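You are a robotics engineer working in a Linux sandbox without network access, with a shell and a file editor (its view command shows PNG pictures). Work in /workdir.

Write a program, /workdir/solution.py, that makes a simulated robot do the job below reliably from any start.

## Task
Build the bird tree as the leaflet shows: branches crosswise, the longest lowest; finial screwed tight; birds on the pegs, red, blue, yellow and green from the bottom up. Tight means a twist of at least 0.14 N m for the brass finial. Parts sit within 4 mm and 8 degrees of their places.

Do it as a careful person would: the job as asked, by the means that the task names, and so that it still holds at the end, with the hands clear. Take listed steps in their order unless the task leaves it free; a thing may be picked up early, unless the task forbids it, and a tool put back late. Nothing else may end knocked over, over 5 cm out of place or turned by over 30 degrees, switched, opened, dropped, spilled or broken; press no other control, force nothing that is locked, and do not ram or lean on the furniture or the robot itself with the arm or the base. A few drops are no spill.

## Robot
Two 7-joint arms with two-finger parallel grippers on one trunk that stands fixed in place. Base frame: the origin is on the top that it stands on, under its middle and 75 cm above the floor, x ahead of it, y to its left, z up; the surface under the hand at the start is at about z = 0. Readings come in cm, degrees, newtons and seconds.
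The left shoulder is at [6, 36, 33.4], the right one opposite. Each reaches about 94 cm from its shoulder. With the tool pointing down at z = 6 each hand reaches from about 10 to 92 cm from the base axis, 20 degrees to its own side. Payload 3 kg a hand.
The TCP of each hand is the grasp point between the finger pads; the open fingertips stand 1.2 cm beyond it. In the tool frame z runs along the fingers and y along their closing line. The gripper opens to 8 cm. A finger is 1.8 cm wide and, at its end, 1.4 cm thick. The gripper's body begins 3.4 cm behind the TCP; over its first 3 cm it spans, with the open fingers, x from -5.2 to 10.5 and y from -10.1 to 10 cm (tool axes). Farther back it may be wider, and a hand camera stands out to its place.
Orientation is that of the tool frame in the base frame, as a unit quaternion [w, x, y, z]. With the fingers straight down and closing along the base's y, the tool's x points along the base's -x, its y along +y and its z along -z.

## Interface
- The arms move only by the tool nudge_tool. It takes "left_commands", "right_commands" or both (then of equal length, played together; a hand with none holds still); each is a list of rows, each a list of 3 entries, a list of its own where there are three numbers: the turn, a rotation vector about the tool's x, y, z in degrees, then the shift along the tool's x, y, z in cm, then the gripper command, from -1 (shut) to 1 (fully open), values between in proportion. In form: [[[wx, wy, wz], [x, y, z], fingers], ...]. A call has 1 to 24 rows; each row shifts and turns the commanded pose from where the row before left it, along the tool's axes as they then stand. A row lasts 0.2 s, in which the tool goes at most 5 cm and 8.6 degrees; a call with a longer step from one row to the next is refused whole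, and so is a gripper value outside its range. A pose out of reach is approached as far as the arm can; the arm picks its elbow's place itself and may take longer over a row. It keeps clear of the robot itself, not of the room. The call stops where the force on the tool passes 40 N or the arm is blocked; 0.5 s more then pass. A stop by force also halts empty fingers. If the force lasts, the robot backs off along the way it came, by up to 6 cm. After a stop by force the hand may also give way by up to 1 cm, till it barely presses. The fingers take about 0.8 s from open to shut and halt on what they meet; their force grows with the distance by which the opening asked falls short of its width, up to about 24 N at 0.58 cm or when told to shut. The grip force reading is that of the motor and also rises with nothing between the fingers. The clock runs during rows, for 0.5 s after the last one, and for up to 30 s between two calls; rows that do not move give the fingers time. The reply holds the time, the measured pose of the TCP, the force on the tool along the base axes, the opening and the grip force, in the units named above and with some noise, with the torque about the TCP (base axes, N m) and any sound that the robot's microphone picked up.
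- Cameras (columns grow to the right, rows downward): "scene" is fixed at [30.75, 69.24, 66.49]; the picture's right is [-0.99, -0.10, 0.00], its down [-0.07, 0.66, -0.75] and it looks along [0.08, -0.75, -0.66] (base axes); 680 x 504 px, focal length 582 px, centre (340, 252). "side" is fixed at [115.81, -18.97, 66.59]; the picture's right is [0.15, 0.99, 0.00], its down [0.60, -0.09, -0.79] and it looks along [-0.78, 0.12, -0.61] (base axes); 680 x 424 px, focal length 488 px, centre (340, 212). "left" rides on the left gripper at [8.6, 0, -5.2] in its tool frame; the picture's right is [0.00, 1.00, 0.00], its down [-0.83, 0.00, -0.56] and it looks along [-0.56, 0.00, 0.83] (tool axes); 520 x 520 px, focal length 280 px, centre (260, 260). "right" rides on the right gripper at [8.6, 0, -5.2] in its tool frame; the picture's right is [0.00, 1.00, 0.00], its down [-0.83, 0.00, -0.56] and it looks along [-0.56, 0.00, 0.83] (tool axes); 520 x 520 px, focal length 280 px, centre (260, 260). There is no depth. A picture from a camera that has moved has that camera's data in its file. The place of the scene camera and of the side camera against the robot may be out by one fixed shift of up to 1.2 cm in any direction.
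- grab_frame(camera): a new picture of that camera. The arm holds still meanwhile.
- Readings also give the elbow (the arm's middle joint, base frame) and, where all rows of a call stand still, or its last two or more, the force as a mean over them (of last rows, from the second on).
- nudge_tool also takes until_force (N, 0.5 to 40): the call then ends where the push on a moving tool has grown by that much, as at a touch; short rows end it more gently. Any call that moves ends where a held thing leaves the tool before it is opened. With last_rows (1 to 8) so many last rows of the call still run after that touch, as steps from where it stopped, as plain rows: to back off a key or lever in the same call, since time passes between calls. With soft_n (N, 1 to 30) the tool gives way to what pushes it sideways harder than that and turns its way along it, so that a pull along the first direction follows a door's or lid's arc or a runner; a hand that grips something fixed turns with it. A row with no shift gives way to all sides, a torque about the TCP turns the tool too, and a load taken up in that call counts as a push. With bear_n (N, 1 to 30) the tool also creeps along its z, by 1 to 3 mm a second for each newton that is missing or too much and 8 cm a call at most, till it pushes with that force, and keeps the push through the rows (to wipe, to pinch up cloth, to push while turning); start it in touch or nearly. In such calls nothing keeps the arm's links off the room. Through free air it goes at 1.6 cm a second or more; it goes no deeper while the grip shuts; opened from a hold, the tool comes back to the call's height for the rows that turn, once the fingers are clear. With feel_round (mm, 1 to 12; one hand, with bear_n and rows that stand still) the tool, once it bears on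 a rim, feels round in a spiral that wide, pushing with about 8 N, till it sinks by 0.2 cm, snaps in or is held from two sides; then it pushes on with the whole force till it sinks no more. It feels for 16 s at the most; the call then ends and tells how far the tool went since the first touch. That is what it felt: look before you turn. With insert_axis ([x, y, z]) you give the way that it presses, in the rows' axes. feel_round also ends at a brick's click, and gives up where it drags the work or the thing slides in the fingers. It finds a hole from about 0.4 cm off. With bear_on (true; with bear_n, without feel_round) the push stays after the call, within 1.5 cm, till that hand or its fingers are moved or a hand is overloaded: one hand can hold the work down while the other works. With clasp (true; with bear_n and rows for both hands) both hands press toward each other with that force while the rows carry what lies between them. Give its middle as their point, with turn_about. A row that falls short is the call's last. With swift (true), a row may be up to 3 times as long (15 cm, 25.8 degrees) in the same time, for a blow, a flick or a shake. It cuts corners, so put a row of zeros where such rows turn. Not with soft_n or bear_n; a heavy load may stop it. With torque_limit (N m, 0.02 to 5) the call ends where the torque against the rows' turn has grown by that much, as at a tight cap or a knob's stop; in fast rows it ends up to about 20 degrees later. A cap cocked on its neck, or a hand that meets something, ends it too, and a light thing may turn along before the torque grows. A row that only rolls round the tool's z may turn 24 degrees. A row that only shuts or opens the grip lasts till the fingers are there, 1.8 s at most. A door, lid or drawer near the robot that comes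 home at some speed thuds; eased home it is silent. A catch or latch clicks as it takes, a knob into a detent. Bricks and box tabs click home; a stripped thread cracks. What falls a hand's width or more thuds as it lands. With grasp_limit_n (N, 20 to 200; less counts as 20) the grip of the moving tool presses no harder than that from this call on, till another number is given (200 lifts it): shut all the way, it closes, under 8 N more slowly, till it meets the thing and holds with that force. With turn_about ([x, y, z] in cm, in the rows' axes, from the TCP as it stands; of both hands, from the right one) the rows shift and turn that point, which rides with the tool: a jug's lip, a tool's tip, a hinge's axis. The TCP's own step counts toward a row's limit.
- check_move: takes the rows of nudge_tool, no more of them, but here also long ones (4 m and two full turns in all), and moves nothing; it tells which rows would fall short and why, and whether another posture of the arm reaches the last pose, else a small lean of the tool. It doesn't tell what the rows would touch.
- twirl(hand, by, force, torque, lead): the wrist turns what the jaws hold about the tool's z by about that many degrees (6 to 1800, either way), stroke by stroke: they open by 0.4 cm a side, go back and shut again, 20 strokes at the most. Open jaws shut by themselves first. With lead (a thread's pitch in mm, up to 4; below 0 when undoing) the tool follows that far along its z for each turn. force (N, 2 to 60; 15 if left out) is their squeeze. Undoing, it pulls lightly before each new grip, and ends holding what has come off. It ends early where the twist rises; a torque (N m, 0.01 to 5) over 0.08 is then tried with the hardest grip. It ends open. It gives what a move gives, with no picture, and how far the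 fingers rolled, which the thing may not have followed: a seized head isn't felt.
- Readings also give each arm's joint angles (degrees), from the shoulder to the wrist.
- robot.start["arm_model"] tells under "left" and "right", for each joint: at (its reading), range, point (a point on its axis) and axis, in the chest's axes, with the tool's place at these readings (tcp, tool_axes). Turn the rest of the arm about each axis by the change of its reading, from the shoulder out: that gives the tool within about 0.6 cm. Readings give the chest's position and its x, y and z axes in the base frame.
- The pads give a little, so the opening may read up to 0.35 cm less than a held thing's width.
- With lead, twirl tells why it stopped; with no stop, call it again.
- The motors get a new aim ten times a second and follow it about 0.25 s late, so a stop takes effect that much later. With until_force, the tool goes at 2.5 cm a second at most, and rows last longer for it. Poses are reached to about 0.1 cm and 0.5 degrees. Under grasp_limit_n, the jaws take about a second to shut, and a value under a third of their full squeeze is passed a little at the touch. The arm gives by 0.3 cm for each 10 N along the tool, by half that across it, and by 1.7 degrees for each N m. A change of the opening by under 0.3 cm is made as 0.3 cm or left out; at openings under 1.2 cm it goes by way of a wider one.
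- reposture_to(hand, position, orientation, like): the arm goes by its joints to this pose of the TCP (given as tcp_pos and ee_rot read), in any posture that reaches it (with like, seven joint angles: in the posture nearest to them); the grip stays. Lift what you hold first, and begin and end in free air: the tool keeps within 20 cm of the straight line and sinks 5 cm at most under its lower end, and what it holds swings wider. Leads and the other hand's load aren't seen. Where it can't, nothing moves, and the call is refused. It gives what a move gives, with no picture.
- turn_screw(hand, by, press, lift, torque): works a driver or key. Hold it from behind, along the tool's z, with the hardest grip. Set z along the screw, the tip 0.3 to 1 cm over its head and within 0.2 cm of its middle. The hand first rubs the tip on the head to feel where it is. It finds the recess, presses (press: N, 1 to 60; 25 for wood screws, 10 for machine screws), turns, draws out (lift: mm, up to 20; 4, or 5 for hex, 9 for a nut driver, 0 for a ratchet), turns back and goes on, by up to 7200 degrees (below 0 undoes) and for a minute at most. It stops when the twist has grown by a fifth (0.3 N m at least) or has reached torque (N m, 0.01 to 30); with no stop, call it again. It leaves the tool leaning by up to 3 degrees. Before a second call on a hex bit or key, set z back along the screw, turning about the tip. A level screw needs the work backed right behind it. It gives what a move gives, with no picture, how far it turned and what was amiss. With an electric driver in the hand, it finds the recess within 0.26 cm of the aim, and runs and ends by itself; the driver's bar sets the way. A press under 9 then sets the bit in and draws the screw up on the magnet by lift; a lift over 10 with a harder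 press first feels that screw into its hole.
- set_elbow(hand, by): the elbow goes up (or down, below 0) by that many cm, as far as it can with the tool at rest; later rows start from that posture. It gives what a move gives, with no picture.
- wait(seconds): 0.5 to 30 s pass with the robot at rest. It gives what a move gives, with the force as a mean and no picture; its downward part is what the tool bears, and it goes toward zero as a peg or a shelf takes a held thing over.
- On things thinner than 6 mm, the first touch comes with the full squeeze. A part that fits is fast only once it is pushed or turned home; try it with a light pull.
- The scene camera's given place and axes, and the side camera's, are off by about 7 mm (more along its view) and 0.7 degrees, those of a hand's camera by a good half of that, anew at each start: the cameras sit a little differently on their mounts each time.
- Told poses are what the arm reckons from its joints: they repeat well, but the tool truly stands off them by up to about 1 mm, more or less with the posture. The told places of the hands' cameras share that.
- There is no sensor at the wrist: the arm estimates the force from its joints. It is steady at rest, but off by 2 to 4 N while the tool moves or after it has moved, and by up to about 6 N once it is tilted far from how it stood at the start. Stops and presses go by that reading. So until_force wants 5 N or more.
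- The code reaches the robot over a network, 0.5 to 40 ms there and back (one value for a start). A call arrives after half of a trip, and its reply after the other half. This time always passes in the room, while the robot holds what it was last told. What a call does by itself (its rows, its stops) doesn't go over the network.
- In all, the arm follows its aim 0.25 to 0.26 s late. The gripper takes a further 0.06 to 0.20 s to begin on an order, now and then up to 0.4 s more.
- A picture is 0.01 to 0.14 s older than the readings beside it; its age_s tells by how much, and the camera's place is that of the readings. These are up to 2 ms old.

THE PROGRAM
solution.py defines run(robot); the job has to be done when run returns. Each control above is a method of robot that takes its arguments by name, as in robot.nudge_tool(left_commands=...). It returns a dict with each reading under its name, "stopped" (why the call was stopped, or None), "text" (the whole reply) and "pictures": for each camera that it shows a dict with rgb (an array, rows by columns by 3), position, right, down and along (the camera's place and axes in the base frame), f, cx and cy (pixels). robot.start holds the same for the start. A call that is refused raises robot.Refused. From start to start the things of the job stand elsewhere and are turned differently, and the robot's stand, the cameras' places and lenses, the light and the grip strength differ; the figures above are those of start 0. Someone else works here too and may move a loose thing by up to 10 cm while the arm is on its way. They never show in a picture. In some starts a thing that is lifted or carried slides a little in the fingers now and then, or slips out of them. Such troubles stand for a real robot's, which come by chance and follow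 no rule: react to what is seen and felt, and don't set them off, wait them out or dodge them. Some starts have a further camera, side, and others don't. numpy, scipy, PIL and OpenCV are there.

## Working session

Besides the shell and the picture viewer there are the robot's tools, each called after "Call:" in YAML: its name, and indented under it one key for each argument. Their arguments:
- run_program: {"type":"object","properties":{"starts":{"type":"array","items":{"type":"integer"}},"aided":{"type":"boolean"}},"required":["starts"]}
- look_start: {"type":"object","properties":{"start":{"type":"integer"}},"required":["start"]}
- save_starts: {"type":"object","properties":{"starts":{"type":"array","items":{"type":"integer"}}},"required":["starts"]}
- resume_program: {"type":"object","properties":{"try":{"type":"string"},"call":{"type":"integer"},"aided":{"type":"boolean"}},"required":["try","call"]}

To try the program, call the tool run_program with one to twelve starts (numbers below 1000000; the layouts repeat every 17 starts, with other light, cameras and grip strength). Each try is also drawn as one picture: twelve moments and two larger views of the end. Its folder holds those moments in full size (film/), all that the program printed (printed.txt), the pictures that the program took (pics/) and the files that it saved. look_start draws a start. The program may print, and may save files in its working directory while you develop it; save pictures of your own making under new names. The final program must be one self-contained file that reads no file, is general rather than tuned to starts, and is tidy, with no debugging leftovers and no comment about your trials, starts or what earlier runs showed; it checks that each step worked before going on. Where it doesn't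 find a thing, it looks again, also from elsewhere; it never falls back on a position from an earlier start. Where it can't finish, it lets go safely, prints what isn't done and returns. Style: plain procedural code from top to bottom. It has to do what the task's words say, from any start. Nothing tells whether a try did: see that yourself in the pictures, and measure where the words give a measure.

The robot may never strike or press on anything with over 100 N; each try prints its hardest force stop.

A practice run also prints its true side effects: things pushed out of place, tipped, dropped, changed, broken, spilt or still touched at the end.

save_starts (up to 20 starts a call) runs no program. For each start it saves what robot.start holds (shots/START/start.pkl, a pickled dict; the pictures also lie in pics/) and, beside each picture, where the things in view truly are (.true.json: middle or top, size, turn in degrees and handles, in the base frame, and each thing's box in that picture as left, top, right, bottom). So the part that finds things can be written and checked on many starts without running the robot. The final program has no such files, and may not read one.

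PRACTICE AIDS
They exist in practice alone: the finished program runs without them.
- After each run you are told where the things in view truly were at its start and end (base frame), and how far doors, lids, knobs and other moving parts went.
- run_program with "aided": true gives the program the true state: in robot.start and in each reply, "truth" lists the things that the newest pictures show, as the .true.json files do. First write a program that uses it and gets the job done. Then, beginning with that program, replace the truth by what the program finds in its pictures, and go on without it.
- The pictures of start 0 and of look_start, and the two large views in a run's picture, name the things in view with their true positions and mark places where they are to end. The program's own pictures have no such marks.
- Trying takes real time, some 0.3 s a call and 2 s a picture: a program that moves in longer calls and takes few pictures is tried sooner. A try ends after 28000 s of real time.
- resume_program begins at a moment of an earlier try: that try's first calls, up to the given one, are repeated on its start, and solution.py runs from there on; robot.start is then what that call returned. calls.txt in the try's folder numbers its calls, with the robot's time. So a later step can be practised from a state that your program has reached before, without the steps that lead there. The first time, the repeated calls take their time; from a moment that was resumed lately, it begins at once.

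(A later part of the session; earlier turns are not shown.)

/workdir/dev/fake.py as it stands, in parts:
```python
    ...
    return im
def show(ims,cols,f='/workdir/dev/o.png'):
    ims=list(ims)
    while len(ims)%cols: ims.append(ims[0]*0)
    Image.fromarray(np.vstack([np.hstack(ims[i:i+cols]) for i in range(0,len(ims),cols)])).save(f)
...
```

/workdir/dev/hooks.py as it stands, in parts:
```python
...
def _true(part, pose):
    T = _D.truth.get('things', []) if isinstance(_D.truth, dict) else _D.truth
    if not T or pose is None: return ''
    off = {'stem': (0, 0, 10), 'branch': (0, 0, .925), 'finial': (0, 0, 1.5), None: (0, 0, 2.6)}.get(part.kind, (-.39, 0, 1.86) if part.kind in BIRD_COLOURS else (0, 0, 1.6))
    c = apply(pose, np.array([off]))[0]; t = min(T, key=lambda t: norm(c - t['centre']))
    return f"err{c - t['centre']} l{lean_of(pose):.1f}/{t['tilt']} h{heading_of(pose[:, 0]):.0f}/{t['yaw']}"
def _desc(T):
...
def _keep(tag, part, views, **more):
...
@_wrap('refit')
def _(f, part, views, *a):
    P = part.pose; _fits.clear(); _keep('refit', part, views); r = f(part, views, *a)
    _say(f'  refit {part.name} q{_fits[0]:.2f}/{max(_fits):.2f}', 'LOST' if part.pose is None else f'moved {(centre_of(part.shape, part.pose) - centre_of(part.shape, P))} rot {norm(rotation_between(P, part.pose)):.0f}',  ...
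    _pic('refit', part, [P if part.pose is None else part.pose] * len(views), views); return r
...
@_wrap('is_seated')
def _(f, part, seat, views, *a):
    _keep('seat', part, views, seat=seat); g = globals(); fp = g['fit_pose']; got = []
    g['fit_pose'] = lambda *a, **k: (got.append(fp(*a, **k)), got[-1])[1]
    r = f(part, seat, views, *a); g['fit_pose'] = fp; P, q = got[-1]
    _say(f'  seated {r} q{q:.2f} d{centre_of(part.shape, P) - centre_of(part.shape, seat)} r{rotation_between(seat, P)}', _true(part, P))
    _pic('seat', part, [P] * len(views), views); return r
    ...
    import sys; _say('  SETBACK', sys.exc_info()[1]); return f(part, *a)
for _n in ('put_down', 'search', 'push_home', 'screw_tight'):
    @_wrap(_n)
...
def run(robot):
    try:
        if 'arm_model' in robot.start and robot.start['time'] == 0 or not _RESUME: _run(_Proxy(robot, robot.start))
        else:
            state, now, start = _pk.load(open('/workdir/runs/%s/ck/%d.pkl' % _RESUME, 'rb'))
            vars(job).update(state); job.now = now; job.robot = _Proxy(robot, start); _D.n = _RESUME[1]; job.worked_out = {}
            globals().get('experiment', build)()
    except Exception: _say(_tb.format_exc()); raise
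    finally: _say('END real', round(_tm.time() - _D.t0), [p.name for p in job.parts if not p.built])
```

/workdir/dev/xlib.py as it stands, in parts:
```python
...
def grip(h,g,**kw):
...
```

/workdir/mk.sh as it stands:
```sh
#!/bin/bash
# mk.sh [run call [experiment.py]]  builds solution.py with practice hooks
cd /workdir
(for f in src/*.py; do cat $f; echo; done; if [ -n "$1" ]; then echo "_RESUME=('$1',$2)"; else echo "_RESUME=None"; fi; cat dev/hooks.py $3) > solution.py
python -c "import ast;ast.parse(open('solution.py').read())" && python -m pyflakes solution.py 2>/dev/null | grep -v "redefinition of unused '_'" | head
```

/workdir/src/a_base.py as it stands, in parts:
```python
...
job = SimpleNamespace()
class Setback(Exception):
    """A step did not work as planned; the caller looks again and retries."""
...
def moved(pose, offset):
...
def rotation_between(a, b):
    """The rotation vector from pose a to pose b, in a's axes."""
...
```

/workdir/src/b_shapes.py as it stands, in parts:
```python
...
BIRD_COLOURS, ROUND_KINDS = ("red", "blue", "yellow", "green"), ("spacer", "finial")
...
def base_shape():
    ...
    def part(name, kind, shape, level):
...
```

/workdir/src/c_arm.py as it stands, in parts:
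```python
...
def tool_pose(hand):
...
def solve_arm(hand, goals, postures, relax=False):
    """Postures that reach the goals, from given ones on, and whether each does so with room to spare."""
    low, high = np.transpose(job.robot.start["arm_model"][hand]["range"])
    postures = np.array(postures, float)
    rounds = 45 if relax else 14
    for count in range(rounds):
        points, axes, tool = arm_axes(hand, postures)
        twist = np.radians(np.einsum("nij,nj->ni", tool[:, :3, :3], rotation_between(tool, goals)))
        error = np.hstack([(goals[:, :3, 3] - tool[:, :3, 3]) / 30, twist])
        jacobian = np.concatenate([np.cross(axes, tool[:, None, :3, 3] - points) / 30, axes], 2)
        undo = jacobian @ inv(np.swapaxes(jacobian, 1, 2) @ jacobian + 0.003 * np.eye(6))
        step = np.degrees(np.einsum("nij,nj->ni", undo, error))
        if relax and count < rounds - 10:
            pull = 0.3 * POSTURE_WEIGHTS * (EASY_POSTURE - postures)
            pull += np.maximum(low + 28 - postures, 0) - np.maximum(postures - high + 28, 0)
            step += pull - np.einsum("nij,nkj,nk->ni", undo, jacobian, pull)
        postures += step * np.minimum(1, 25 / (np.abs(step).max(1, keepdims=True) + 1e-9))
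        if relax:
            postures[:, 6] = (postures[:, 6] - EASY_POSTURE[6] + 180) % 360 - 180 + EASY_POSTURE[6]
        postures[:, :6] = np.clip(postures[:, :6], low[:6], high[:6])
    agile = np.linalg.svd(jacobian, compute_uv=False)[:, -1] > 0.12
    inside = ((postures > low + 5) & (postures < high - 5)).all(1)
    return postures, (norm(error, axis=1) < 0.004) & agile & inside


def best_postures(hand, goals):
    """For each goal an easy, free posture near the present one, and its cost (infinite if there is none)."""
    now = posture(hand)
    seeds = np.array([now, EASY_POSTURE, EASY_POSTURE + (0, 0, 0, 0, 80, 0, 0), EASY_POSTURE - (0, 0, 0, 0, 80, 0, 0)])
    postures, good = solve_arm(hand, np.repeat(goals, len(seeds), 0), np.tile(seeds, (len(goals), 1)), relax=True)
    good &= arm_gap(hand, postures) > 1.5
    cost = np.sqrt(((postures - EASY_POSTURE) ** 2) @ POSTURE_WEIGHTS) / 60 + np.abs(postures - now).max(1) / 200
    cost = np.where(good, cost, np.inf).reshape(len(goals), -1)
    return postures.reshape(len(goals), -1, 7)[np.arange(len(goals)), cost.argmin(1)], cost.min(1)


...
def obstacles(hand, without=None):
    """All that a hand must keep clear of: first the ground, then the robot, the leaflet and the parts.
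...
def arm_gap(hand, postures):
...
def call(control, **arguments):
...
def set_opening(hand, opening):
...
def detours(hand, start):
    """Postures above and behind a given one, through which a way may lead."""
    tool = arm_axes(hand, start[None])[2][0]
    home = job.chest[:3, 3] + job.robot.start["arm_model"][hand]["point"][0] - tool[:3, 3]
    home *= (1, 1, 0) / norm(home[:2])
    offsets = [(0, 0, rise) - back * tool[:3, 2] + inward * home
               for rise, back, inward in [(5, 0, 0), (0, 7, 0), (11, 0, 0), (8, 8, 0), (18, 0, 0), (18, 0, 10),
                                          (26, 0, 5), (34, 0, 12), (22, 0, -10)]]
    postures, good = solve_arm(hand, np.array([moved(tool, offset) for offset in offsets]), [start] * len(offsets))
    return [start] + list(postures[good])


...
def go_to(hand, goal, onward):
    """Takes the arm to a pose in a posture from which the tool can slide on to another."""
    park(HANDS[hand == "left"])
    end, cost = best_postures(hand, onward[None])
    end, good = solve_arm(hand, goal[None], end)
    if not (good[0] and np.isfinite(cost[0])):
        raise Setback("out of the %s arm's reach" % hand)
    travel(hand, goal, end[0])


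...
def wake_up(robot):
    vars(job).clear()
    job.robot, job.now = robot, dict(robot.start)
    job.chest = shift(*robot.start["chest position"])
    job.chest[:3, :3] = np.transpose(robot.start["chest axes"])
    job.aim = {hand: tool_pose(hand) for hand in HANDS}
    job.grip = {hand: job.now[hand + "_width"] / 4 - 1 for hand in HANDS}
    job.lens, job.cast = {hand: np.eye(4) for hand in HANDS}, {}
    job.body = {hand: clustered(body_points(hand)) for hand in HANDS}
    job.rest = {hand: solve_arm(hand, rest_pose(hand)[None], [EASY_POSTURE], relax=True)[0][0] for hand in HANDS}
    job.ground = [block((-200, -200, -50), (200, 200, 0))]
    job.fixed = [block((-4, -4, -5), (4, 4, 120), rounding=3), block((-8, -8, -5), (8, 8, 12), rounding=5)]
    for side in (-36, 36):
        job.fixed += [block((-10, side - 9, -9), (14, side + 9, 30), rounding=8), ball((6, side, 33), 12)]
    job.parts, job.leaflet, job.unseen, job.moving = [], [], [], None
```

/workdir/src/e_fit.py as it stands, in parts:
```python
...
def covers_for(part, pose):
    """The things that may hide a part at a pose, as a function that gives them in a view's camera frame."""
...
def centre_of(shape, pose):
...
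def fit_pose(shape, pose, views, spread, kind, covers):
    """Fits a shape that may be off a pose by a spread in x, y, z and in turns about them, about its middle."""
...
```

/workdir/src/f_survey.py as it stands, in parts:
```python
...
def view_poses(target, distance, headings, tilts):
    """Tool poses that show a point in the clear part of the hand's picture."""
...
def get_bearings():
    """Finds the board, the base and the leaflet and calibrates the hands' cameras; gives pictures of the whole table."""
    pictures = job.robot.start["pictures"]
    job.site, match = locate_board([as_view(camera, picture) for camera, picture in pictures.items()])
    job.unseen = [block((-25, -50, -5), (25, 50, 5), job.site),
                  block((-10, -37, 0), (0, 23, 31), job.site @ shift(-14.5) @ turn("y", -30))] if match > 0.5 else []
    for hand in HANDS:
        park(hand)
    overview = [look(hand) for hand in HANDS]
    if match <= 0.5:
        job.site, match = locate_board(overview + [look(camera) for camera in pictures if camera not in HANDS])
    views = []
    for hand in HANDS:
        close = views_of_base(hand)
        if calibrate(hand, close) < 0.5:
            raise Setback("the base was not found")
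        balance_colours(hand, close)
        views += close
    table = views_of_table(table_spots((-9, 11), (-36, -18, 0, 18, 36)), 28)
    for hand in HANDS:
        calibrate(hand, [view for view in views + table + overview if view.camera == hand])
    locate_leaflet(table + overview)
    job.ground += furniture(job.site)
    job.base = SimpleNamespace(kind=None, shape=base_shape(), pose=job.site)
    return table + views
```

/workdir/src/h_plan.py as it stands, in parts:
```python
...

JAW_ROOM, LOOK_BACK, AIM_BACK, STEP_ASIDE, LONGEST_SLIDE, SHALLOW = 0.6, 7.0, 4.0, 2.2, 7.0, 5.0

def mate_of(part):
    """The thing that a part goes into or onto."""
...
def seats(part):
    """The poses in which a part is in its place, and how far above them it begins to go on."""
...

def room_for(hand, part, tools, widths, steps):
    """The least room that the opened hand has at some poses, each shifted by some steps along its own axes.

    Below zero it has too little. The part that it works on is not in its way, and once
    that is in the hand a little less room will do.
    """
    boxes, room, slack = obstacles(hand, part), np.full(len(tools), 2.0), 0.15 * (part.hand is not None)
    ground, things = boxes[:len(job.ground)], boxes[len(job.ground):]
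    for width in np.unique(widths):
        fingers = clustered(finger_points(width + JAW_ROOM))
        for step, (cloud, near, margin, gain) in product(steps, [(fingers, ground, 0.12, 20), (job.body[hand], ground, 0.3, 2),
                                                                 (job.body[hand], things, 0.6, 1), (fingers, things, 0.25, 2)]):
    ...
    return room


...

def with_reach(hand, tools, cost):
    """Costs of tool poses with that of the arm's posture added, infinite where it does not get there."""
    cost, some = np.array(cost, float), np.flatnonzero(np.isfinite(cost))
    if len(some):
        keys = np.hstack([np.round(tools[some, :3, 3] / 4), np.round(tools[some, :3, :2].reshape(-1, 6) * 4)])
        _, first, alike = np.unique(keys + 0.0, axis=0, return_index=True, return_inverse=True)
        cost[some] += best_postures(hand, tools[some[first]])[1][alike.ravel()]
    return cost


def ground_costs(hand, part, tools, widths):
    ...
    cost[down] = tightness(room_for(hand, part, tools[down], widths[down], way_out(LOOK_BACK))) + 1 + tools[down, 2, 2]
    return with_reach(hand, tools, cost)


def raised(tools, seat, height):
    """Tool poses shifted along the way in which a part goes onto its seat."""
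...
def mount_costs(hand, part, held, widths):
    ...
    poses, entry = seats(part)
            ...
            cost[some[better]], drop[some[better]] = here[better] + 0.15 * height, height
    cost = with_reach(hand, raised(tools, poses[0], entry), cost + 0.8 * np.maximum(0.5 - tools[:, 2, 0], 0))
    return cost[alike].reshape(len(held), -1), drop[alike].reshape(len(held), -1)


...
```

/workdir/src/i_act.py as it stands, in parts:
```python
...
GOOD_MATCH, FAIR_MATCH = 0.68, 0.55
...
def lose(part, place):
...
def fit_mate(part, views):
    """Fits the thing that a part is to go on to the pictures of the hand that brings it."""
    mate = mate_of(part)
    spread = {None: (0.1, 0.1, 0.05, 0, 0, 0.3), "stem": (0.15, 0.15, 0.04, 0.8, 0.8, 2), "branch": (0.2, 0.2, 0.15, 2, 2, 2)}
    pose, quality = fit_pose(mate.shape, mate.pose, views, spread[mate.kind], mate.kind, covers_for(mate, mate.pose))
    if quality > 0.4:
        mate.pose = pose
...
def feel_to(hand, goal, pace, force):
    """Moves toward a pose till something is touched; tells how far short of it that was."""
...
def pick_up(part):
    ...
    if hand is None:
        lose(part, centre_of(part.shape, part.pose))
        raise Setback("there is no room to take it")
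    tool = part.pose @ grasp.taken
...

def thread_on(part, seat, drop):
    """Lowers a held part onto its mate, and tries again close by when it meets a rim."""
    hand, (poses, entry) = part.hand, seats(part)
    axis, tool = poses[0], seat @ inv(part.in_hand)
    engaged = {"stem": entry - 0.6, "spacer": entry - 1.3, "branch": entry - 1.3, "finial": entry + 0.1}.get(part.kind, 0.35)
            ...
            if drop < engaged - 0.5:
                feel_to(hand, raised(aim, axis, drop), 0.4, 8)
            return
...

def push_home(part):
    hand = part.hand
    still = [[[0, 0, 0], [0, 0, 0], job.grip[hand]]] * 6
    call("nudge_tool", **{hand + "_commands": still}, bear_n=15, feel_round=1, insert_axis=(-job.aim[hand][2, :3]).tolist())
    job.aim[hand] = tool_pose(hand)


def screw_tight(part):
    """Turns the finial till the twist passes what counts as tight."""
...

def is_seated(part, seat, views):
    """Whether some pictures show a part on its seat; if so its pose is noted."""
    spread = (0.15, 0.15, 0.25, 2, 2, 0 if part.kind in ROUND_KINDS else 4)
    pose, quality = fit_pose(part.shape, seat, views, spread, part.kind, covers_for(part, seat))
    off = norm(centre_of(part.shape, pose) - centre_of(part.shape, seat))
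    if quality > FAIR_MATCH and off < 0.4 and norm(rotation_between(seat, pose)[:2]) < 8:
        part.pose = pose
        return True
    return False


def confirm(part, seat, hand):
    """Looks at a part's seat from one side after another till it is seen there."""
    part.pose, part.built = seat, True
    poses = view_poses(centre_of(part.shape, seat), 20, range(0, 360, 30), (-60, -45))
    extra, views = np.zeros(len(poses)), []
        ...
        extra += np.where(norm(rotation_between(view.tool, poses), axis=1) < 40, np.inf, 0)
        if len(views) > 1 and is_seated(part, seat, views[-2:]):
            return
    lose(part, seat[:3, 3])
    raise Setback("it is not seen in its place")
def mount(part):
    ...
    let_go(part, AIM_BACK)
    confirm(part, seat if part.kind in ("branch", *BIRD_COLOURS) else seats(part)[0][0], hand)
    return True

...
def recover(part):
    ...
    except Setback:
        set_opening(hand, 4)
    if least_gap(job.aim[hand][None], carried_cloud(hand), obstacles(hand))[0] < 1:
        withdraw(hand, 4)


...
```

```bash
cd /workdir; cut -c1-200 runs/013_start1/log.txt | head -130
```

```text
[59 72s] === stem [-10.79 -37.03   2.38] lean 90 real 85
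[59 72s]   grasp right w1.2 g1.7 c4.6 (-10.6 -27.0 3.2 h90 t-0 r-15)  [0s]
[64 109s]   refit stem q0.80/0.80 moved [-0.02 -0.06 -0.01] rot 0 err[ 0.04 -0.13 -0.12] l89.9/90 h176/-103.0
[64 109s]   grasp right w1.2 g1.7 c4.3 (-10.6 -27.1 3.2 h90 t-0 r-15)  [0s]
[66 113s]   feel (-10.6 -27.1 3.2 h90 t-0 r-15) short 0.00 off [ 0.01 -0.02  0.03] F [0.2, -1.6, 0.0] w2.09
[69 116s]   in hand q0.63 w1.15 d[-0.02  0.01 -0.22] r[-0.05  0.07  0.02] err[-0.02 -0.1  -0.02] l89.7/90 h179/-180.0
[69 116s]   mount
[69 116s]   seat (0.0 0.6 11.8 h-90 t-90 r0) drop 0.0
[70 116s]    ! reposture_to stopped (right hand): the held thing left the tool; the commanded pose is now the measured one ['heard: thud']
[70 118s]   SETBACK stopped (right hand): the held thing left the tool; the commanded pose is now the measured one
[71 119s]   search
[79 125s]   search done None 
[79 125s]   grasp right w1.2 g0.8 c3.0 (7.4 -24.3 3.2 h172 t20 r1)  [0s]
[84 132s]   refit stem q0.69/0.69 moved [-0.06 -0.03  0.04] rot 1 err[ 0.03 -0.03 -0.07] l90.1/90 h69/-110.0
[84 132s]   grasp right w1.2 g0.8 c3.1 (7.4 -24.4 3.2 h172 t20 r0)  [0s]
[86 136s]   feel (7.4 -24.4 3.2 h172 t20 r0) short 0.00 off [-0.05 -0.01  0.01] F [1.1, -1.2, 0.8] w2.99
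[89 139s]   in hand q0.77 w1.15 d[-0.01  0.01 -0.03] r[-0.01  0.06  0.06] err[-0.01 -0.09 -0.02] l90.0/90 h80/-113.0
[89 139s]   mount
[89 139s]   seat (0.0 0.5 9.0 h-90 t-70 r0) drop 0.0
[94 144s]   in hand q0.88 w1.15 d[-0.02  0.    0.01] r[ 0.23  0.07 -0.15] err[-0.   -0.02 -0.03] l0.2/0 h-90/-89.0
[94 144s]   mate q0.94 d[-0.07 -0.03 -0.09] r[0.   0.   0.01] err[  2.1   -3.77 -13.59] l0.0/0 h-0/-89.0
[94 144s]   seat (-0.1 0.4 9.0 h-90 t-70 r-0) drop 0.0
[97 150s]   feel (-0.1 0.4 10.1 h-90 t-70 r-0) short 0.00 off [-0.02  0.01  0.03] F [-2.0, 2.0, 1.0] w1.15
[98 152s]   feel (-0.1 0.4 9.0 h-90 t-70 r-0) short 0.00 off [-0.02  0.04 -0.  ] F [-1.7, 0.6, -0.7] w1.15
[98 152s]   push_home
[99 169s]   push_home done None [ 52.53 -16.57   8.86]
[105 175s]   seated True q0.59 d[ 0.03  0.08 -0.04] r[-0.18 -0.21 -1.31] err[ 0.03  0.02 -0.13] l0.3/0 h-1/-89.0
[105 175s] === spacer 1 [ 0.12 36.3   1.2 ] lean 0 real 201
[105 175s]   grasp left w3.0 g0.5 c5.4 (0.3 36.7 3.8 h-120 t-45 r0)  [2s]
[111 186s]   refit spacer 1 q0.90/0.90 moved [-0.01 -0.   -0.  ] rot 0 err[0.   0.05 0.  ] l0.0/0 h0/35.0
[111 186s]   grasp left w3.0 g0.5 c5.2 (0.3 36.7 3.8 h-120 t-45 r0)  [0s]
[113 191s]   feel (0.3 36.7 3.8 h-120 t-45 r0) short 0.00 off [-0.02 -0.02  0.02] F [0.8, -0.9, -0.8] w4.79
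[116 193s]   in hand q0.78 w2.74 d[ 0.01 -0.01  0.05] r[-0.11  0.84 -0.34] err[-0.01  0.03  0.02] l1.0/0 h-0/36.0
[116 193s]   mount
[116 193s]   seat (-0.0 0.5 6.5 h-91 t-44 r-1) drop 7.0
[120 197s]   in hand q0.76 w2.74 d[-0.02 -0.    0.01] r[-0.14  0.19 -0.03] err[ 0.09  0.13 -0.12] l0.4/1 h28/65.0
[120 197s]   mate q0.73 d[ 0.11  0.09 -0.  ] r[-0.03  0.55 -0.37] err[ 0.05  0.1  -0.14] l0.4/0 h-2/-89.0
[120 197s]   seat (-0.1 0.5 6.6 h-92 t-44 r-0) drop 7.0
[123 204s]   feel (0.0 0.6 22.6 h-92 t-44 r-0) short 0.00 off [-0.06 -0.06 -0.03] F [0.9, 0.5, -1.3] w2.74
[124 209s]   feel (-0.0 0.6 13.6 h-92 t-44 r-0) short 0.00 off [ 0.07 -0.05  0.06] F [-0.2, -0.5, 0.6] w2.74
[133 221s]   seated True q0.79 d[ 0.09 -0.    0.05] r[ 0.23 -0.32  0.  ] err[ 0.1   0.08 -0.09] l0.0/0 h-2/62.0
[133 221s] === 23 cm branch [ -5.49 -29.99   1.21] lean 1 real 256
[133 221s]   grasp right w1.8 g1.0 c4.1 (-5.5 -32.7 2.9 h90 t-30 r1)  [1s]
[140 232s]   refit 23 cm branch q0.86/0.86 moved [-0.05 -0.03  0.04] rot 2 err[ 0.02 -0.06 -0.03] l1.6/0 h90/90.0
[140 232s]   grasp right w1.8 g1.0 c3.9 (-5.5 -32.7 3.0 h90 t-30 r-2)  [0s]
[142 237s]   feel (-5.5 -32.7 3.0 h90 t-30 r-2) short 0.00 off [ 0.    0.02 -0.01] F [0.6, -1.5, -0.2] w3.64
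[145 239s]   in hand q0.77 w1.73 d[0.01 0.03 0.06] r[-0.4   0.29  0.11] err[ 0.05 -0.02 -0.08] l1.2/0 h90/90.0
[145 239s]   mount
[145 239s]   seat (0.0 2.8 8.8 h-91 t-30 r0) drop 6.0
[146 239s]    ! reposture_to stopped (right hand): the held thing left the tool; the commanded pose is now the measured one 
[146 241s]   SETBACK stopped (right hand): the held thing left the tool; the commanded pose is now the measured one
[147 243s]   search
[155 249s]   search done None 
[155 249s]   grasp right w1.8 g1.8 c5.1 (3.6 -31.3 3.8 h126 t-20 r11)  [1s]
[160 259s]   refit 23 cm branch q0.78/0.78 moved [ 0.02  0.01 -0.03] rot 2 err[ 0.03 -0.01 -0.2 ] l0.4/0 h126/126.0
[160 259s]   grasp right w1.8 g1.8 c5.3 (3.7 -31.3 3.8 h126 t-20 r9)  [0s]
[163 264s]   feel (3.7 -31.3 3.8 h126 t-20 r9) short 0.00 off [-0.05  0.01  0.03] F [0.2, -0.7, 0.7] w2.99
[166 266s]   in hand q0.65 w1.73 d[ 0.08 -0.01 -0.18] r[ 0.52  1.48 -0.15] err[ 0.09 -0.03 -0.11] l8.6/8 h126/126.0
[166 266s]   mount
[166 266s]   seat (0.1 4.6 8.7 h-92 t-19 r1) drop 7.0
[171 271s]   in hand q0.81 w1.73 d[-0.   -0.   -0.01] r[ 0.55 -1.16  0.24] err[ 0.   -0.05 -0.13] l0.9/1 h-92/-92.0
[171 271s]   mate q0.71 d[-0.03 -0.11 -0.03] r[0.28 0.39 0.02] err[-0.05  0.05 -0.16] l0.7/0 h-2/-89.0
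[171 271s]   seat (-0.0 4.6 8.6 h-92 t-20 r2) drop 7.0
[174 278s]   feel (0.2 4.5 21.4 h-92 t-20 r2) short 0.00 off [-0.03  0.01 -0.04] F [-1.6, -0.2, 0.8] w1.73
[175 282s]   feel (0.1 4.5 15.6 h-92 t-20 r2) short 0.00 off [0.03 0.04 0.01] F [-0.9, -0.9, 0.0] w1.73
[181 288s]   seated True q0.74 d[ 0.06 -0.03  0.04] r[-0.4   0.03  3.16] err[-0.03 -0.08 -0.2 ] l1.1/0 h-89/-88.0
[181 288s] === spacer 2 [ 5.86 18.56  1.2 ] lean 0 real 337
[181 288s]   grasp left w3.0 g0.5 c5.8 (6.1 18.9 3.8 h-120 t-45 r0)  [1s]
[187 298s]   refit spacer 2 q0.92/0.92 moved [-0.02  0.07  0.  ] rot 0 err[0.03 0.09 0.  ] l0.0/0 h0/-32.0
[187 298s]   grasp left w3.0 g0.3 c7.1 (5.9 18.7 3.5 h-120 t-30 r0) standing_costs [2s]
[189 304s]   feel (5.9 18.7 3.5 h-120 t-30 r0) short 0.00 off [-0.02  0.02  0.04] F [1.0, -0.8, -0.9] w4.82
[192 306s]   in hand q0.81 w2.99 d[ 0.   -0.02  0.03] r[-0.07  0.91  0.39] err[ 0.05  0.06 -0.03] l0.8/0 h-0/-32.0
[192 306s]   mount
[192 306s]   seat None
[192 306s]   put_down
[195 311s]   feel (0.0 18.1 3.6 h-120 t-29 r0) short 0.00 off [0.01 0.05 0.04] F [0.9, 0.0, -1.8] w2.99
[197 314s]   put_down done None 
[197 314s]   grasp right w3.0 g0.3 c4.2 (-0.4 18.2 3.2 h-30 t-45 r0)  [1s]
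[204 324s]   refit spacer 2 q0.90/0.90 moved [ 0.01 -0.05  0.  ] rot 0 err[-0.01  0.01  0.  ] l0.0/0 h0/-32.0
[204 324s]   grasp right w3.0 g0.3 c3.7 (-0.4 18.2 3.2 h-30 t-45 r0)  [0s]
[206 329s]   feel (-0.4 18.2 3.2 h-30 t-45 r0) short 0.00 off [ 0.    0.01 -0.01] F [1.6, -1.3, 1.9] w4.82
[209 332s]   in hand q0.73 w2.95 d[0.01 0.01 0.05] r[0.11 0.79 0.06] err[ 0.03 -0.05 -0.03] l1.0/0 h-0/-32.0
[209 332s]   mount
[209 332s]   seat (-0.1 0.6 10.1 h-92 t-44 r1) drop 3.0
[214 336s]   in hand q0.71 w2.95 d[-0.02 -0.01  0.01] r[ 0.18  0.07 -0.22] err[-0.   -0.01 -0.03] l0.9/1 h-61/-93.0
[214 336s]   mate q0.70 d[-0.03 -0.06 -0.02] r[ 0.04 -0.62  1.77] err[ 0.03 -0.01 -0.18] l0.1/0 h0/-89.0
[214 336s]   seat (-0.0 0.5 10.1 h-90 t-44 r0) drop 3.0
[217 343s]   feel (-0.0 0.5 21.9 h-90 t-44 r0) short 0.00 off [ 0.04 -0.02 -0.02] F [-0.9, 0.4, 1.0] w2.95
[218 348s]   feel (-0.0 0.5 13.1 h-90 t-44 r0) short 0.00 off [ 0.   -0.09 -0.11] F [-2.8, 2.0, 0.1] w2.95
[224 354s]   seated True q0.78 d[-0.05  0.21  0.16] r[ 0.25 -0.38  0.  ] err[ 0.08  0.01 -0.02] l0.5/0 h0/-94.0
[224 354s] === 20 cm branch [ -0.22 -24.49   1.2 ] lean 1 real 405
[224 354s]   grasp right w1.8 g1.0 c3.5 (-0.2 -27.2 2.9 h90 t-30 r-1)  [1s]
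[229 360s]   refit 20 cm branch q0.83/0.83 moved [ 0.   -0.02 -0.01] rot 1 err[ 0.04 -0.05 -0.08] l0.5/0 h90/90.0
[229 360s]   grasp right w1.8 g1.0 c3.2 (-0.2 -27.2 2.9 h90 t-30 r0)  [0s]
[231 365s]   feel (-0.2 -27.2 2.9 h90 t-30 r0) short 0.00 off [ 0.05 -0.01  0.05] F [0.2, -0.2, -0.7] w3.64
[234 368s]   in hand q0.80 w1.73 d[0.01 0.   0.01] r[ 0.16  0.44 -0.15] err[ 0.06 -0.11 -0.11] l0.5/0 h90/91.0
[234 368s]   mount
[234 368s]   seat (2.7 0.0 13.0 h180 t-30 r0) drop 2.0
[239 373s]   in hand q0.74 w1.73 d[-0.02  0.    0.04] r[0.64 0.16 0.31] err[-0.    0.04 -0.07] l0.6/1 h-180/-180.0
[239 373s]   mate q0.75 d[-0.05  0.23  0.02] r[-0.65  0.17 -0.56] err[-0.05  0.01 -0.15] l0.6/1 h-0/-90.0
[239 373s]   seat (2.6 0.1 13.1 h179 t-30 r0) drop 1.0
[242 380s]   feel (2.6 0.2 21.7 h179 t-30 r0) short 0.00 off [-0.08 -0.01  0.03] F [-1.1, -0.2, 0.7] w1.73
[243 385s]   feel (2.6 0.1 14.1 h179 t-30 r0) short 0.00 off [-0.   -0.04 -0.08] F [-1.0, -0.9, 1.1] w1.73
[249 391s]   seated True q0.77 d[-0.02 -0.18  0.1 ] r[-0.85  0.36  0.71] err[ 0.03  0.02 -0.03] l0.3/0 h-180/-180.0
[249 391s] === spacer 3 [14.54 19.88  1.17] lean 89 real 452
[249 391s]   grasp right w3.0 g0.5 c3.3 (16.9 19.6 1.8 h-6 t14 r0)  [1s]
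[250 393s]   SETBACK out of the right arm's reach
[250 393s]   grasp right w3.0 g0.5 c3.3 (16.9 19.6 1.8 h-6 t14 r0)  [1s]
[251 395s]   SETBACK out of the right arm's reach
[251 395s]   grasp right w3.0 g0.5 c3.3 (16.9 19.6 1.8 h-6 t14 r0)  [1s]
[252 397s]   SETBACK out of the right arm's reach
[252 397s]   grasp right w3.0 g0.5 c3.3 (16.9 19.6 1.8 h-6 t14 r0)  [1s]
[253 399s]   SETBACK out of the right arm's reach
[253 399s]   grasp right w3.0 g0.5 c3.3 (16.9 19.6 1.8 h-6 t14 r0)  [1s]
[254 401s]   SETBACK out of the right arm's reach
[254 401s]   grasp right w3.0 g0.5 c3.3 (16.9 19.6 1.8 h-6 t14 r0)  [1s]
[255 403s]   SETBACK out of the right arm's reach
[255 403s]   grasp right w3.0 g0.5 c3.3 (16.9 19.6 1.8 h-6 t14 r0)  [1s]
[256 405s]   SETBACK out of the right arm's reach
[256 405s]   grasp right w3.0 g0.5 c3.3 (16.9 19.6 1.8 h-6 t14 r0)  [1s]
[257 406s]   SETBACK out of the right arm's reach
[257 406s]   grasp right w3.0 g0.5 c3.3 (16.9 19.6 1.8 h-6 t14 r0)  [1s]
[258 408s]   SETBACK out of the right arm's reach
[258 408s]   grasp right w3.0 g0.5 c3.3 (16.9 19.6 1.8 h-6 t14 r0)  [1s]
[259 410s]   SETBACK out of the right arm's reach
[259 410s]   grasp right w3.0 g0.5 c3.3 (16.9 19.6 1.8 h-6 t14 r0)  [1s]
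[260 412s]   SETBACK out of the right arm's reach
[260 412s]   grasp right w3.0 g0.5 c3.3 (16.9 19.6 1.8 h-6 t14 r0)  [1s]
[261 414s]   SETBACK out of the right arm's reach
[261 414s]   grasp right w3.0 g0.5 c3.3 (16.9 19.6 1.8 h-6 t14 r0)  [1s]
```

View /workdir/runs/013_start1/film.png

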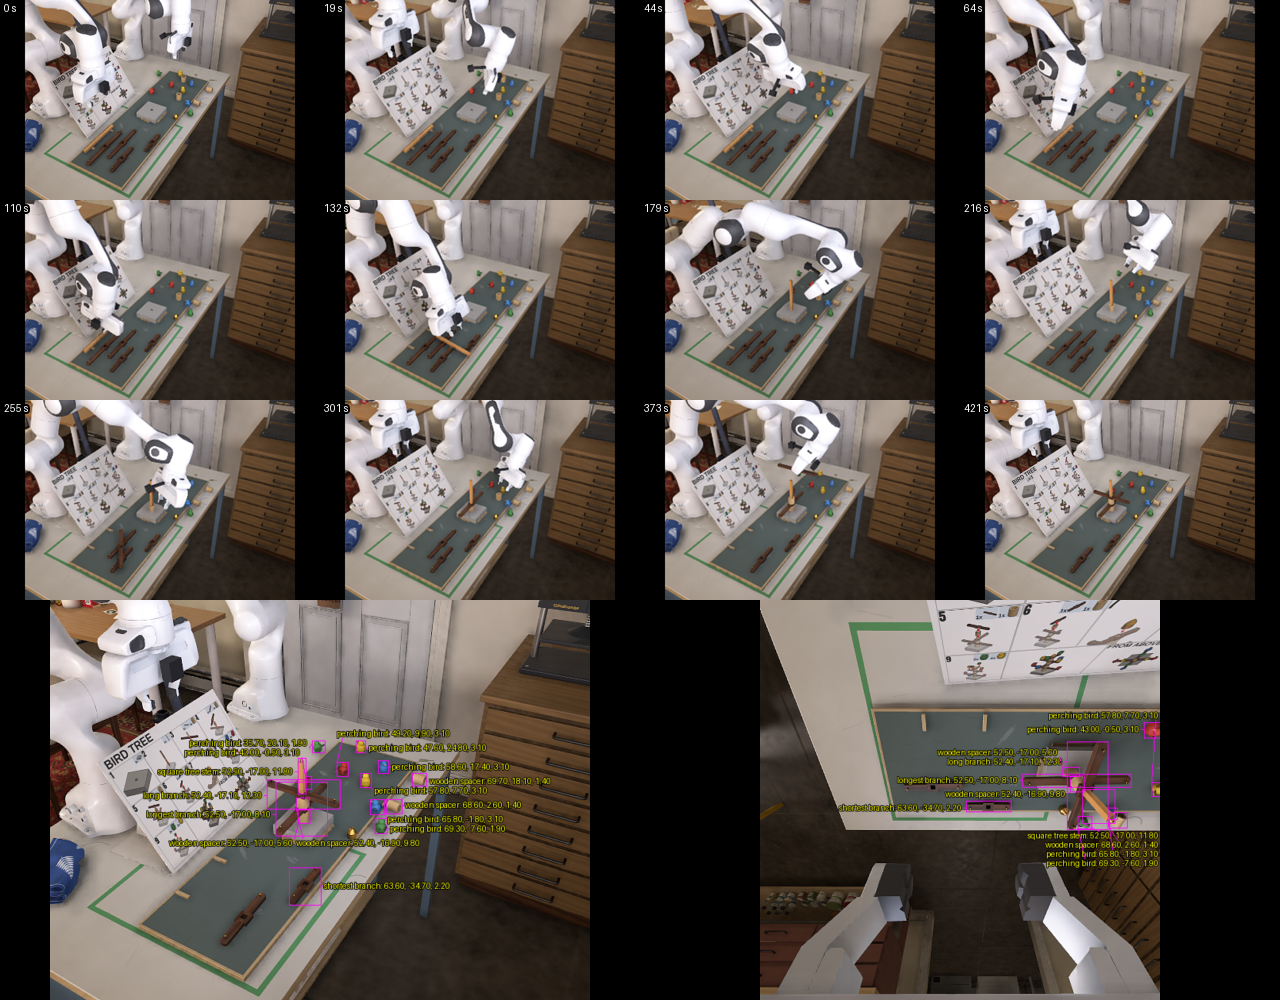

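```bash
cd /workdir; cat > dev/ov.py <<'E'
import sys,glob,numpy as np,cv2
# ov.py run from to [pattern]
run,a,b=sys.argv[1],int(sys.argv[2]),int(sys.argv[3]);pat=sys.argv[4] if len(sys.argv)>4 else ''
T=[]
for f in sorted(glob.glob(f'/workdir/runs/{run}*/ov/*{pat}*.jpg')):
    n=f.split('/')[-1][:-4]
    if a<=int(n[:4])<=b:
        im=cv2.imread(f)
        for k in range(im.shape[1]//260):
            t=im[:,260*k:260*k+260].copy();cv2.putText(t,n,(3,14),0,.45,(0,255,0),1);T.append(t)
T=T[:30];c=6
while len(T)%c: T.append(T[0]*0)
cv2.imwrite('/workdir/dev/o.png',np.vstack([np.hstack(T[i:i+c]) for i in range(0,len(T),c)]))
E
python dev/ov.py 013 64 181; sed -n 66,75p runs/013_start1/calls.txt; sed -n 86,95p runs/013_start1/calls.txt
```

```text
66 113.4 s nudge_tool
67 114.3 s nudge_tool
68 115.5 s nudge_tool
69 115.5 s grab_frame
70 117.9 s reposture_to
71 119.0 s nudge_tool
72 120.7 s reposture_to
73 120.7 s grab_frame
74 122.1 s reposture_to
75 122.1 s grab_frame
86 136.5 s nudge_tool
87 137.6 s nudge_tool
88 139.0 s nudge_tool
89 139.0 s grab_frame
90 141.9 s reposture_to
91 143.2 s reposture_to
92 143.2 s grab_frame
93 144.4 s nudge_tool
94 144.4 s grab_frame
95 145.7 s nudge_tool
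```

View /workdir/dev/o.png

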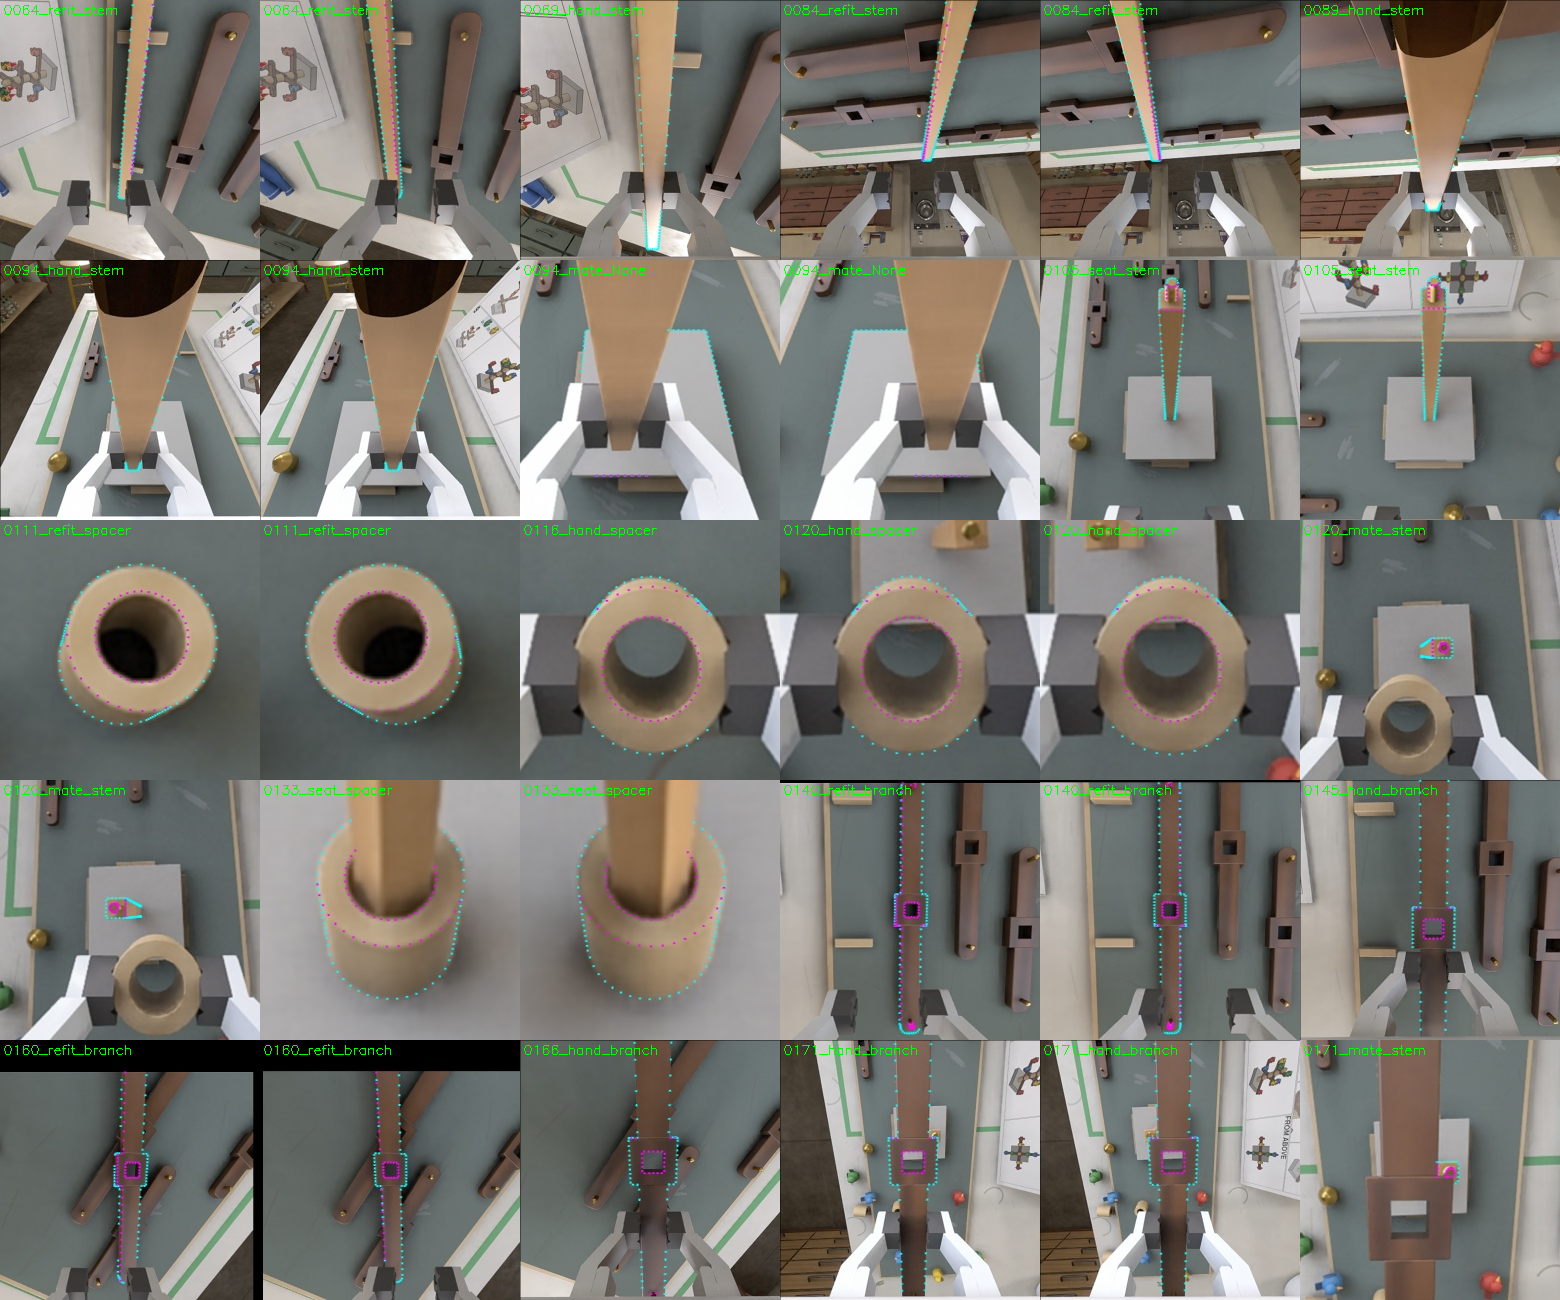

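```bash
cd /workdir; cat > dev/ed.py <<'E'
def ed(name,*pairs):
    import glob
    p=glob.glob(f'/workdir/src/{name}*.py')[0] if len(name)==1 else name;s=open(p).read()
    for a,b in zip(pairs[::2],pairs[1::2]):
        assert s.count(a)==1,(s.count(a),a)
        s=s.replace(a,b)
    open(p,'w').write(s)
E
cd dev; python - <<'E'
from ed import ed
ed('c','''    """Postures that reach the goals, from given ones on, and whether each does so with room to spare."""''',
'''    """Postures that reach the goals, from given ones on, and their ease: 1 is ample, below 0 is out of reach."""''',
'''    agile = np.linalg.svd(jacobian, compute_uv=False)[:, -1] > 0.12
    inside = ((postures > low + 5) & (postures < high - 5)).all(1)
    return postures, (norm(error, axis=1) < 0.004) & agile & inside
''','''    agility = np.linalg.svd(jacobian, compute_uv=False)[:, -1]
    leeway = np.minimum(postures - low, high - postures).min(1)
    return postures, np.where(norm(error, axis=1) < 0.004, np.minimum((agility - 0.08) / 0.08, (leeway - 2) / 10), -1)
''',
'def best_postures(hand, goals):','def best_postures(hand, goals, least_ease=0.5):',
'''    postures, good = solve_arm(hand, np.repeat(goals, len(seeds), 0), np.tile(seeds, (len(goals), 1)), relax=True)
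    good &= arm_gap(hand, postures) > 1.5
''','''    postures, ease = solve_arm(hand, np.repeat(goals, len(seeds), 0), np.tile(seeds, (len(goals), 1)), relax=True)
    good = (ease > least_ease) & (arm_gap(hand, postures) > 1 + 2 * least_ease)
''',
'''    cost = np.where(good, cost, np.inf).reshape(len(goals), -1)''','''    cost = np.where(good, cost + 3 * np.maximum(1 - ease, 0), np.inf).reshape(len(goals), -1)''',
'''    postures, good = solve_arm(hand, np.array([moved(tool, offset) for offset in offsets]), [start] * len(offsets))
    return [start] + list(postures[good])''','''    postures, ease = solve_arm(hand, np.array([moved(tool, offset) for offset in offsets]), [start] * len(offsets))
    return [start] + list(postures[ease > 0.2])''',
'''    end, cost = best_postures(hand, onward[None])
    end, good = solve_arm(hand, goal[None], end)
    if not (good[0] and np.isfinite(cost[0])):''','''    job.tried = hand, onward
    end, cost = best_postures(hand, onward[None], least_ease=0.1)
    end, ease = solve_arm(hand, goal[None], end)
    if ease[0] < 0 or np.isinf(cost[0]):''',
'job.parts, job.leaflet, job.unseen, job.moving = [], [], [], None','job.parts, job.leaflet, job.unseen, job.failed, job.moving, job.tried = [], [], [], [], None, None')
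ed('h','''def with_reach(hand, tools, cost):
    """Costs of tool poses with that of the arm's posture added, infinite where it does not get there."""
    cost, some = np.array(cost, float), np.flatnonzero(np.isfinite(cost))
''','''def with_reach(hand, tools, cost, least_ease):
    """Costs of tool poses with that of the arm's posture added, infinite where it does not get there or has failed twice."""
    failures = sum((norm((tools - pose)[:, :3, 3], axis=1) < 3) & (norm((tools - pose)[:, :3, :3], axis=(1, 2)) < 0.45)
                   for who, pose in job.failed if who == hand)
    cost = cost + np.where(failures > 1, np.inf, 2 * failures)
    some = np.flatnonzero(np.isfinite(cost))
''','''cost[some] += best_postures(hand, tools[some[first]])[1][alike.ravel()]''','''cost[some] += best_postures(hand, tools[some[first]], least_ease)[1][alike.ravel()]''',
'''    return with_reach(hand, tools, cost)''','''    return with_reach(hand, tools, cost, 0.5 - 0.3 * committed(part))''',
'''cost + 0.8 * np.maximum(0.5 - tools[:, 2, 0], 0))''','''cost + 0.8 * np.maximum(0.5 - tools[:, 2, 0], 0),
                      0.5 - 0.3 * committed(part))''',
'''def room_for(hand, part, tools, widths, steps):
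    """The least room that the opened hand has at some poses, each shifted by some steps along its own axes.

    Below zero it has too little. The part that it works on is not in its way, and once
    that is in the hand a little less room will do.
    """
    boxes, room, slack = obstacles(hand, part), np.full(len(tools), 2.0), 0.15 * (part.hand is not None)
''','''def committed(part):
    """Whether a part is in the hand, so that a little less room and reach will do than a new plan asks for."""
    return part.hand is not None


def room_for(hand, part, tools, widths, steps):
    """The least room that the opened hand has at some poses, each shifted by some steps along its own axes.

    Below zero it has too little. The part that it works on is not in its way.
    """
    boxes, room, slack = obstacles(hand, part), np.full(len(tools), 2.0), 0.15 * committed(part)
''','= 0.6, 7.0, 4.0, 2.2, 7.0, 5.0','= 0.6, 7.0, 4.0, 3.0, 7.0, 5.0')
ed('f','job.base = SimpleNamespace(kind=None, shape=base_shape(), pose=job.site)','job.base = SimpleNamespace(kind=None, shape=base_shape(), pose=job.site, seat=job.site)')
ed('i','''    spread = {None: (0.1, 0.1, 0.05, 0, 0, 0.3), "stem": (0.15, 0.15, 0.04, 0.8, 0.8, 2), "branch": (0.2, 0.2, 0.15, 2, 2, 2)}
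    pose, quality = fit_pose(mate.shape, mate.pose, views, spread[mate.kind], mate.kind, covers_for(mate, mate.pose))
''','''    spread = {None: (0.1, 0.1, 0.05, 0, 0, 0.3), "stem": (0.15, 0.15, 0.07, 0.8, 0.8, 2), "branch": (0.2, 0.2, 0.15, 2, 2, 2.5)}
    pose, quality = fit_pose(mate.shape, mate.seat, views, spread[mate.kind], mate.kind, covers_for(mate, mate.seat))
''',
'''def push_home(part):
    hand = part.hand
    still = [[[0, 0, 0], [0, 0, 0], job.grip[hand]]] * 6
    call("nudge_tool", **{hand + "_commands": still}, bear_n=15, feel_round=1, insert_axis=(-job.aim[hand][2, :3]).tolist())
    job.aim[hand] = tool_pose(hand)


''','',
'''def is_seated(part, seat, views):
    """Whether some pictures show a part on its seat; if so its pose is noted."""
''','''def is_seated(part, views):
    """Whether some pictures show a part on its seat."""
    fit_mate(part, views)
    seat = mate_of(part).pose @ inv(mate_of(part).seat) @ part.seat
''','''    if quality > FAIR_MATCH and off < 0.4 and norm(rotation_between(seat, pose)[:2]) < 8:
        part.pose = pose
        return True
    return False
''','''    return quality > FAIR_MATCH and off < 0.4 and norm(rotation_between(seat, pose)[:2]) < 8
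''','def confirm(part, seat, hand):','def confirm(part, hand):','''    part.pose, part.built = seat, True
    poses = view_poses(centre_of(part.shape, seat), 20,''','''    part.pose, part.built = part.seat, True
    poses = view_poses(centre_of(part.shape, part.seat), 20,''','is_seated(part, seat, views[-2:])','is_seated(part, views[-2:])','lose(part, seat[:3, 3])','lose(part, part.seat[:3, 3])',
'''    thread_on(part, seat, drop)
    if part.kind == "stem":
        push_home(part)
''','''    thread_on(part, seat, -0.3 if part.kind == "stem" else drop)
''','''    confirm(part, seat if part.kind in ("branch", *BIRD_COLOURS) else seats(part)[0][0], hand)
''','''    if part.kind in ("stem", *ROUND_KINDS):
        seat = seats(part)[0][0]
    part.seat = mate_of(part).seat @ inv(mate_of(part).pose) @ seat
    confirm(part, hand)
''','''        lose(part, centre_of(part.shape, part.pose))
        raise Setback("there is no room to take it")''','''        job.failed = []
        lose(part, centre_of(part.shape, part.pose))
        raise Setback("there is no room to take it")''',
'''        set_opening(hand, 4)
''','''        set_opening(hand, 4)
    if part.pose is not None and job.tried:
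        job.failed.append(job.tried)
''','''    job.worked_out = {}
    for _ in range(14):''','''    job.worked_out, job.failed = {}, []
    for _ in range(14):''',
'feel_to(hand, raised(aim, axis, drop), 0.4, 8)','feel_to(hand, raised(aim, axis, drop), 0.3, 8)')
ed('/workdir/dev/hooks.py','''def _(f, part, seat, views, *a):
    _keep('seat', part, views, seat=seat); g''','''def _(f, part, views, *a):
    _keep('seat', part, views); g''','''r = f(part, seat, views, *a); g['fit_pose'] = fp; P, q = got[-1]''','''r = f(part, views, *a); g['fit_pose'] = fp; P, q = got[-1]; seat = mate_of(part).pose @ inv(mate_of(part).seat) @ part.seat''',"'push_home', ","",
"job.worked_out = {}\n","job.worked_out = {}; job.failed = []; job.tried = None; job.base.seat = job.site\n            for p in job.parts:\n                if p.built and not hasattr(p, 'seat'): p.seat = p.pose\n",
"    return f\"err{c","    if norm(c - t['centre']) > 1.5: return ''\n    return f\"err{c")
E
cd ..; ./mk.sh 013_start1 249
```

```text
(no output)
```

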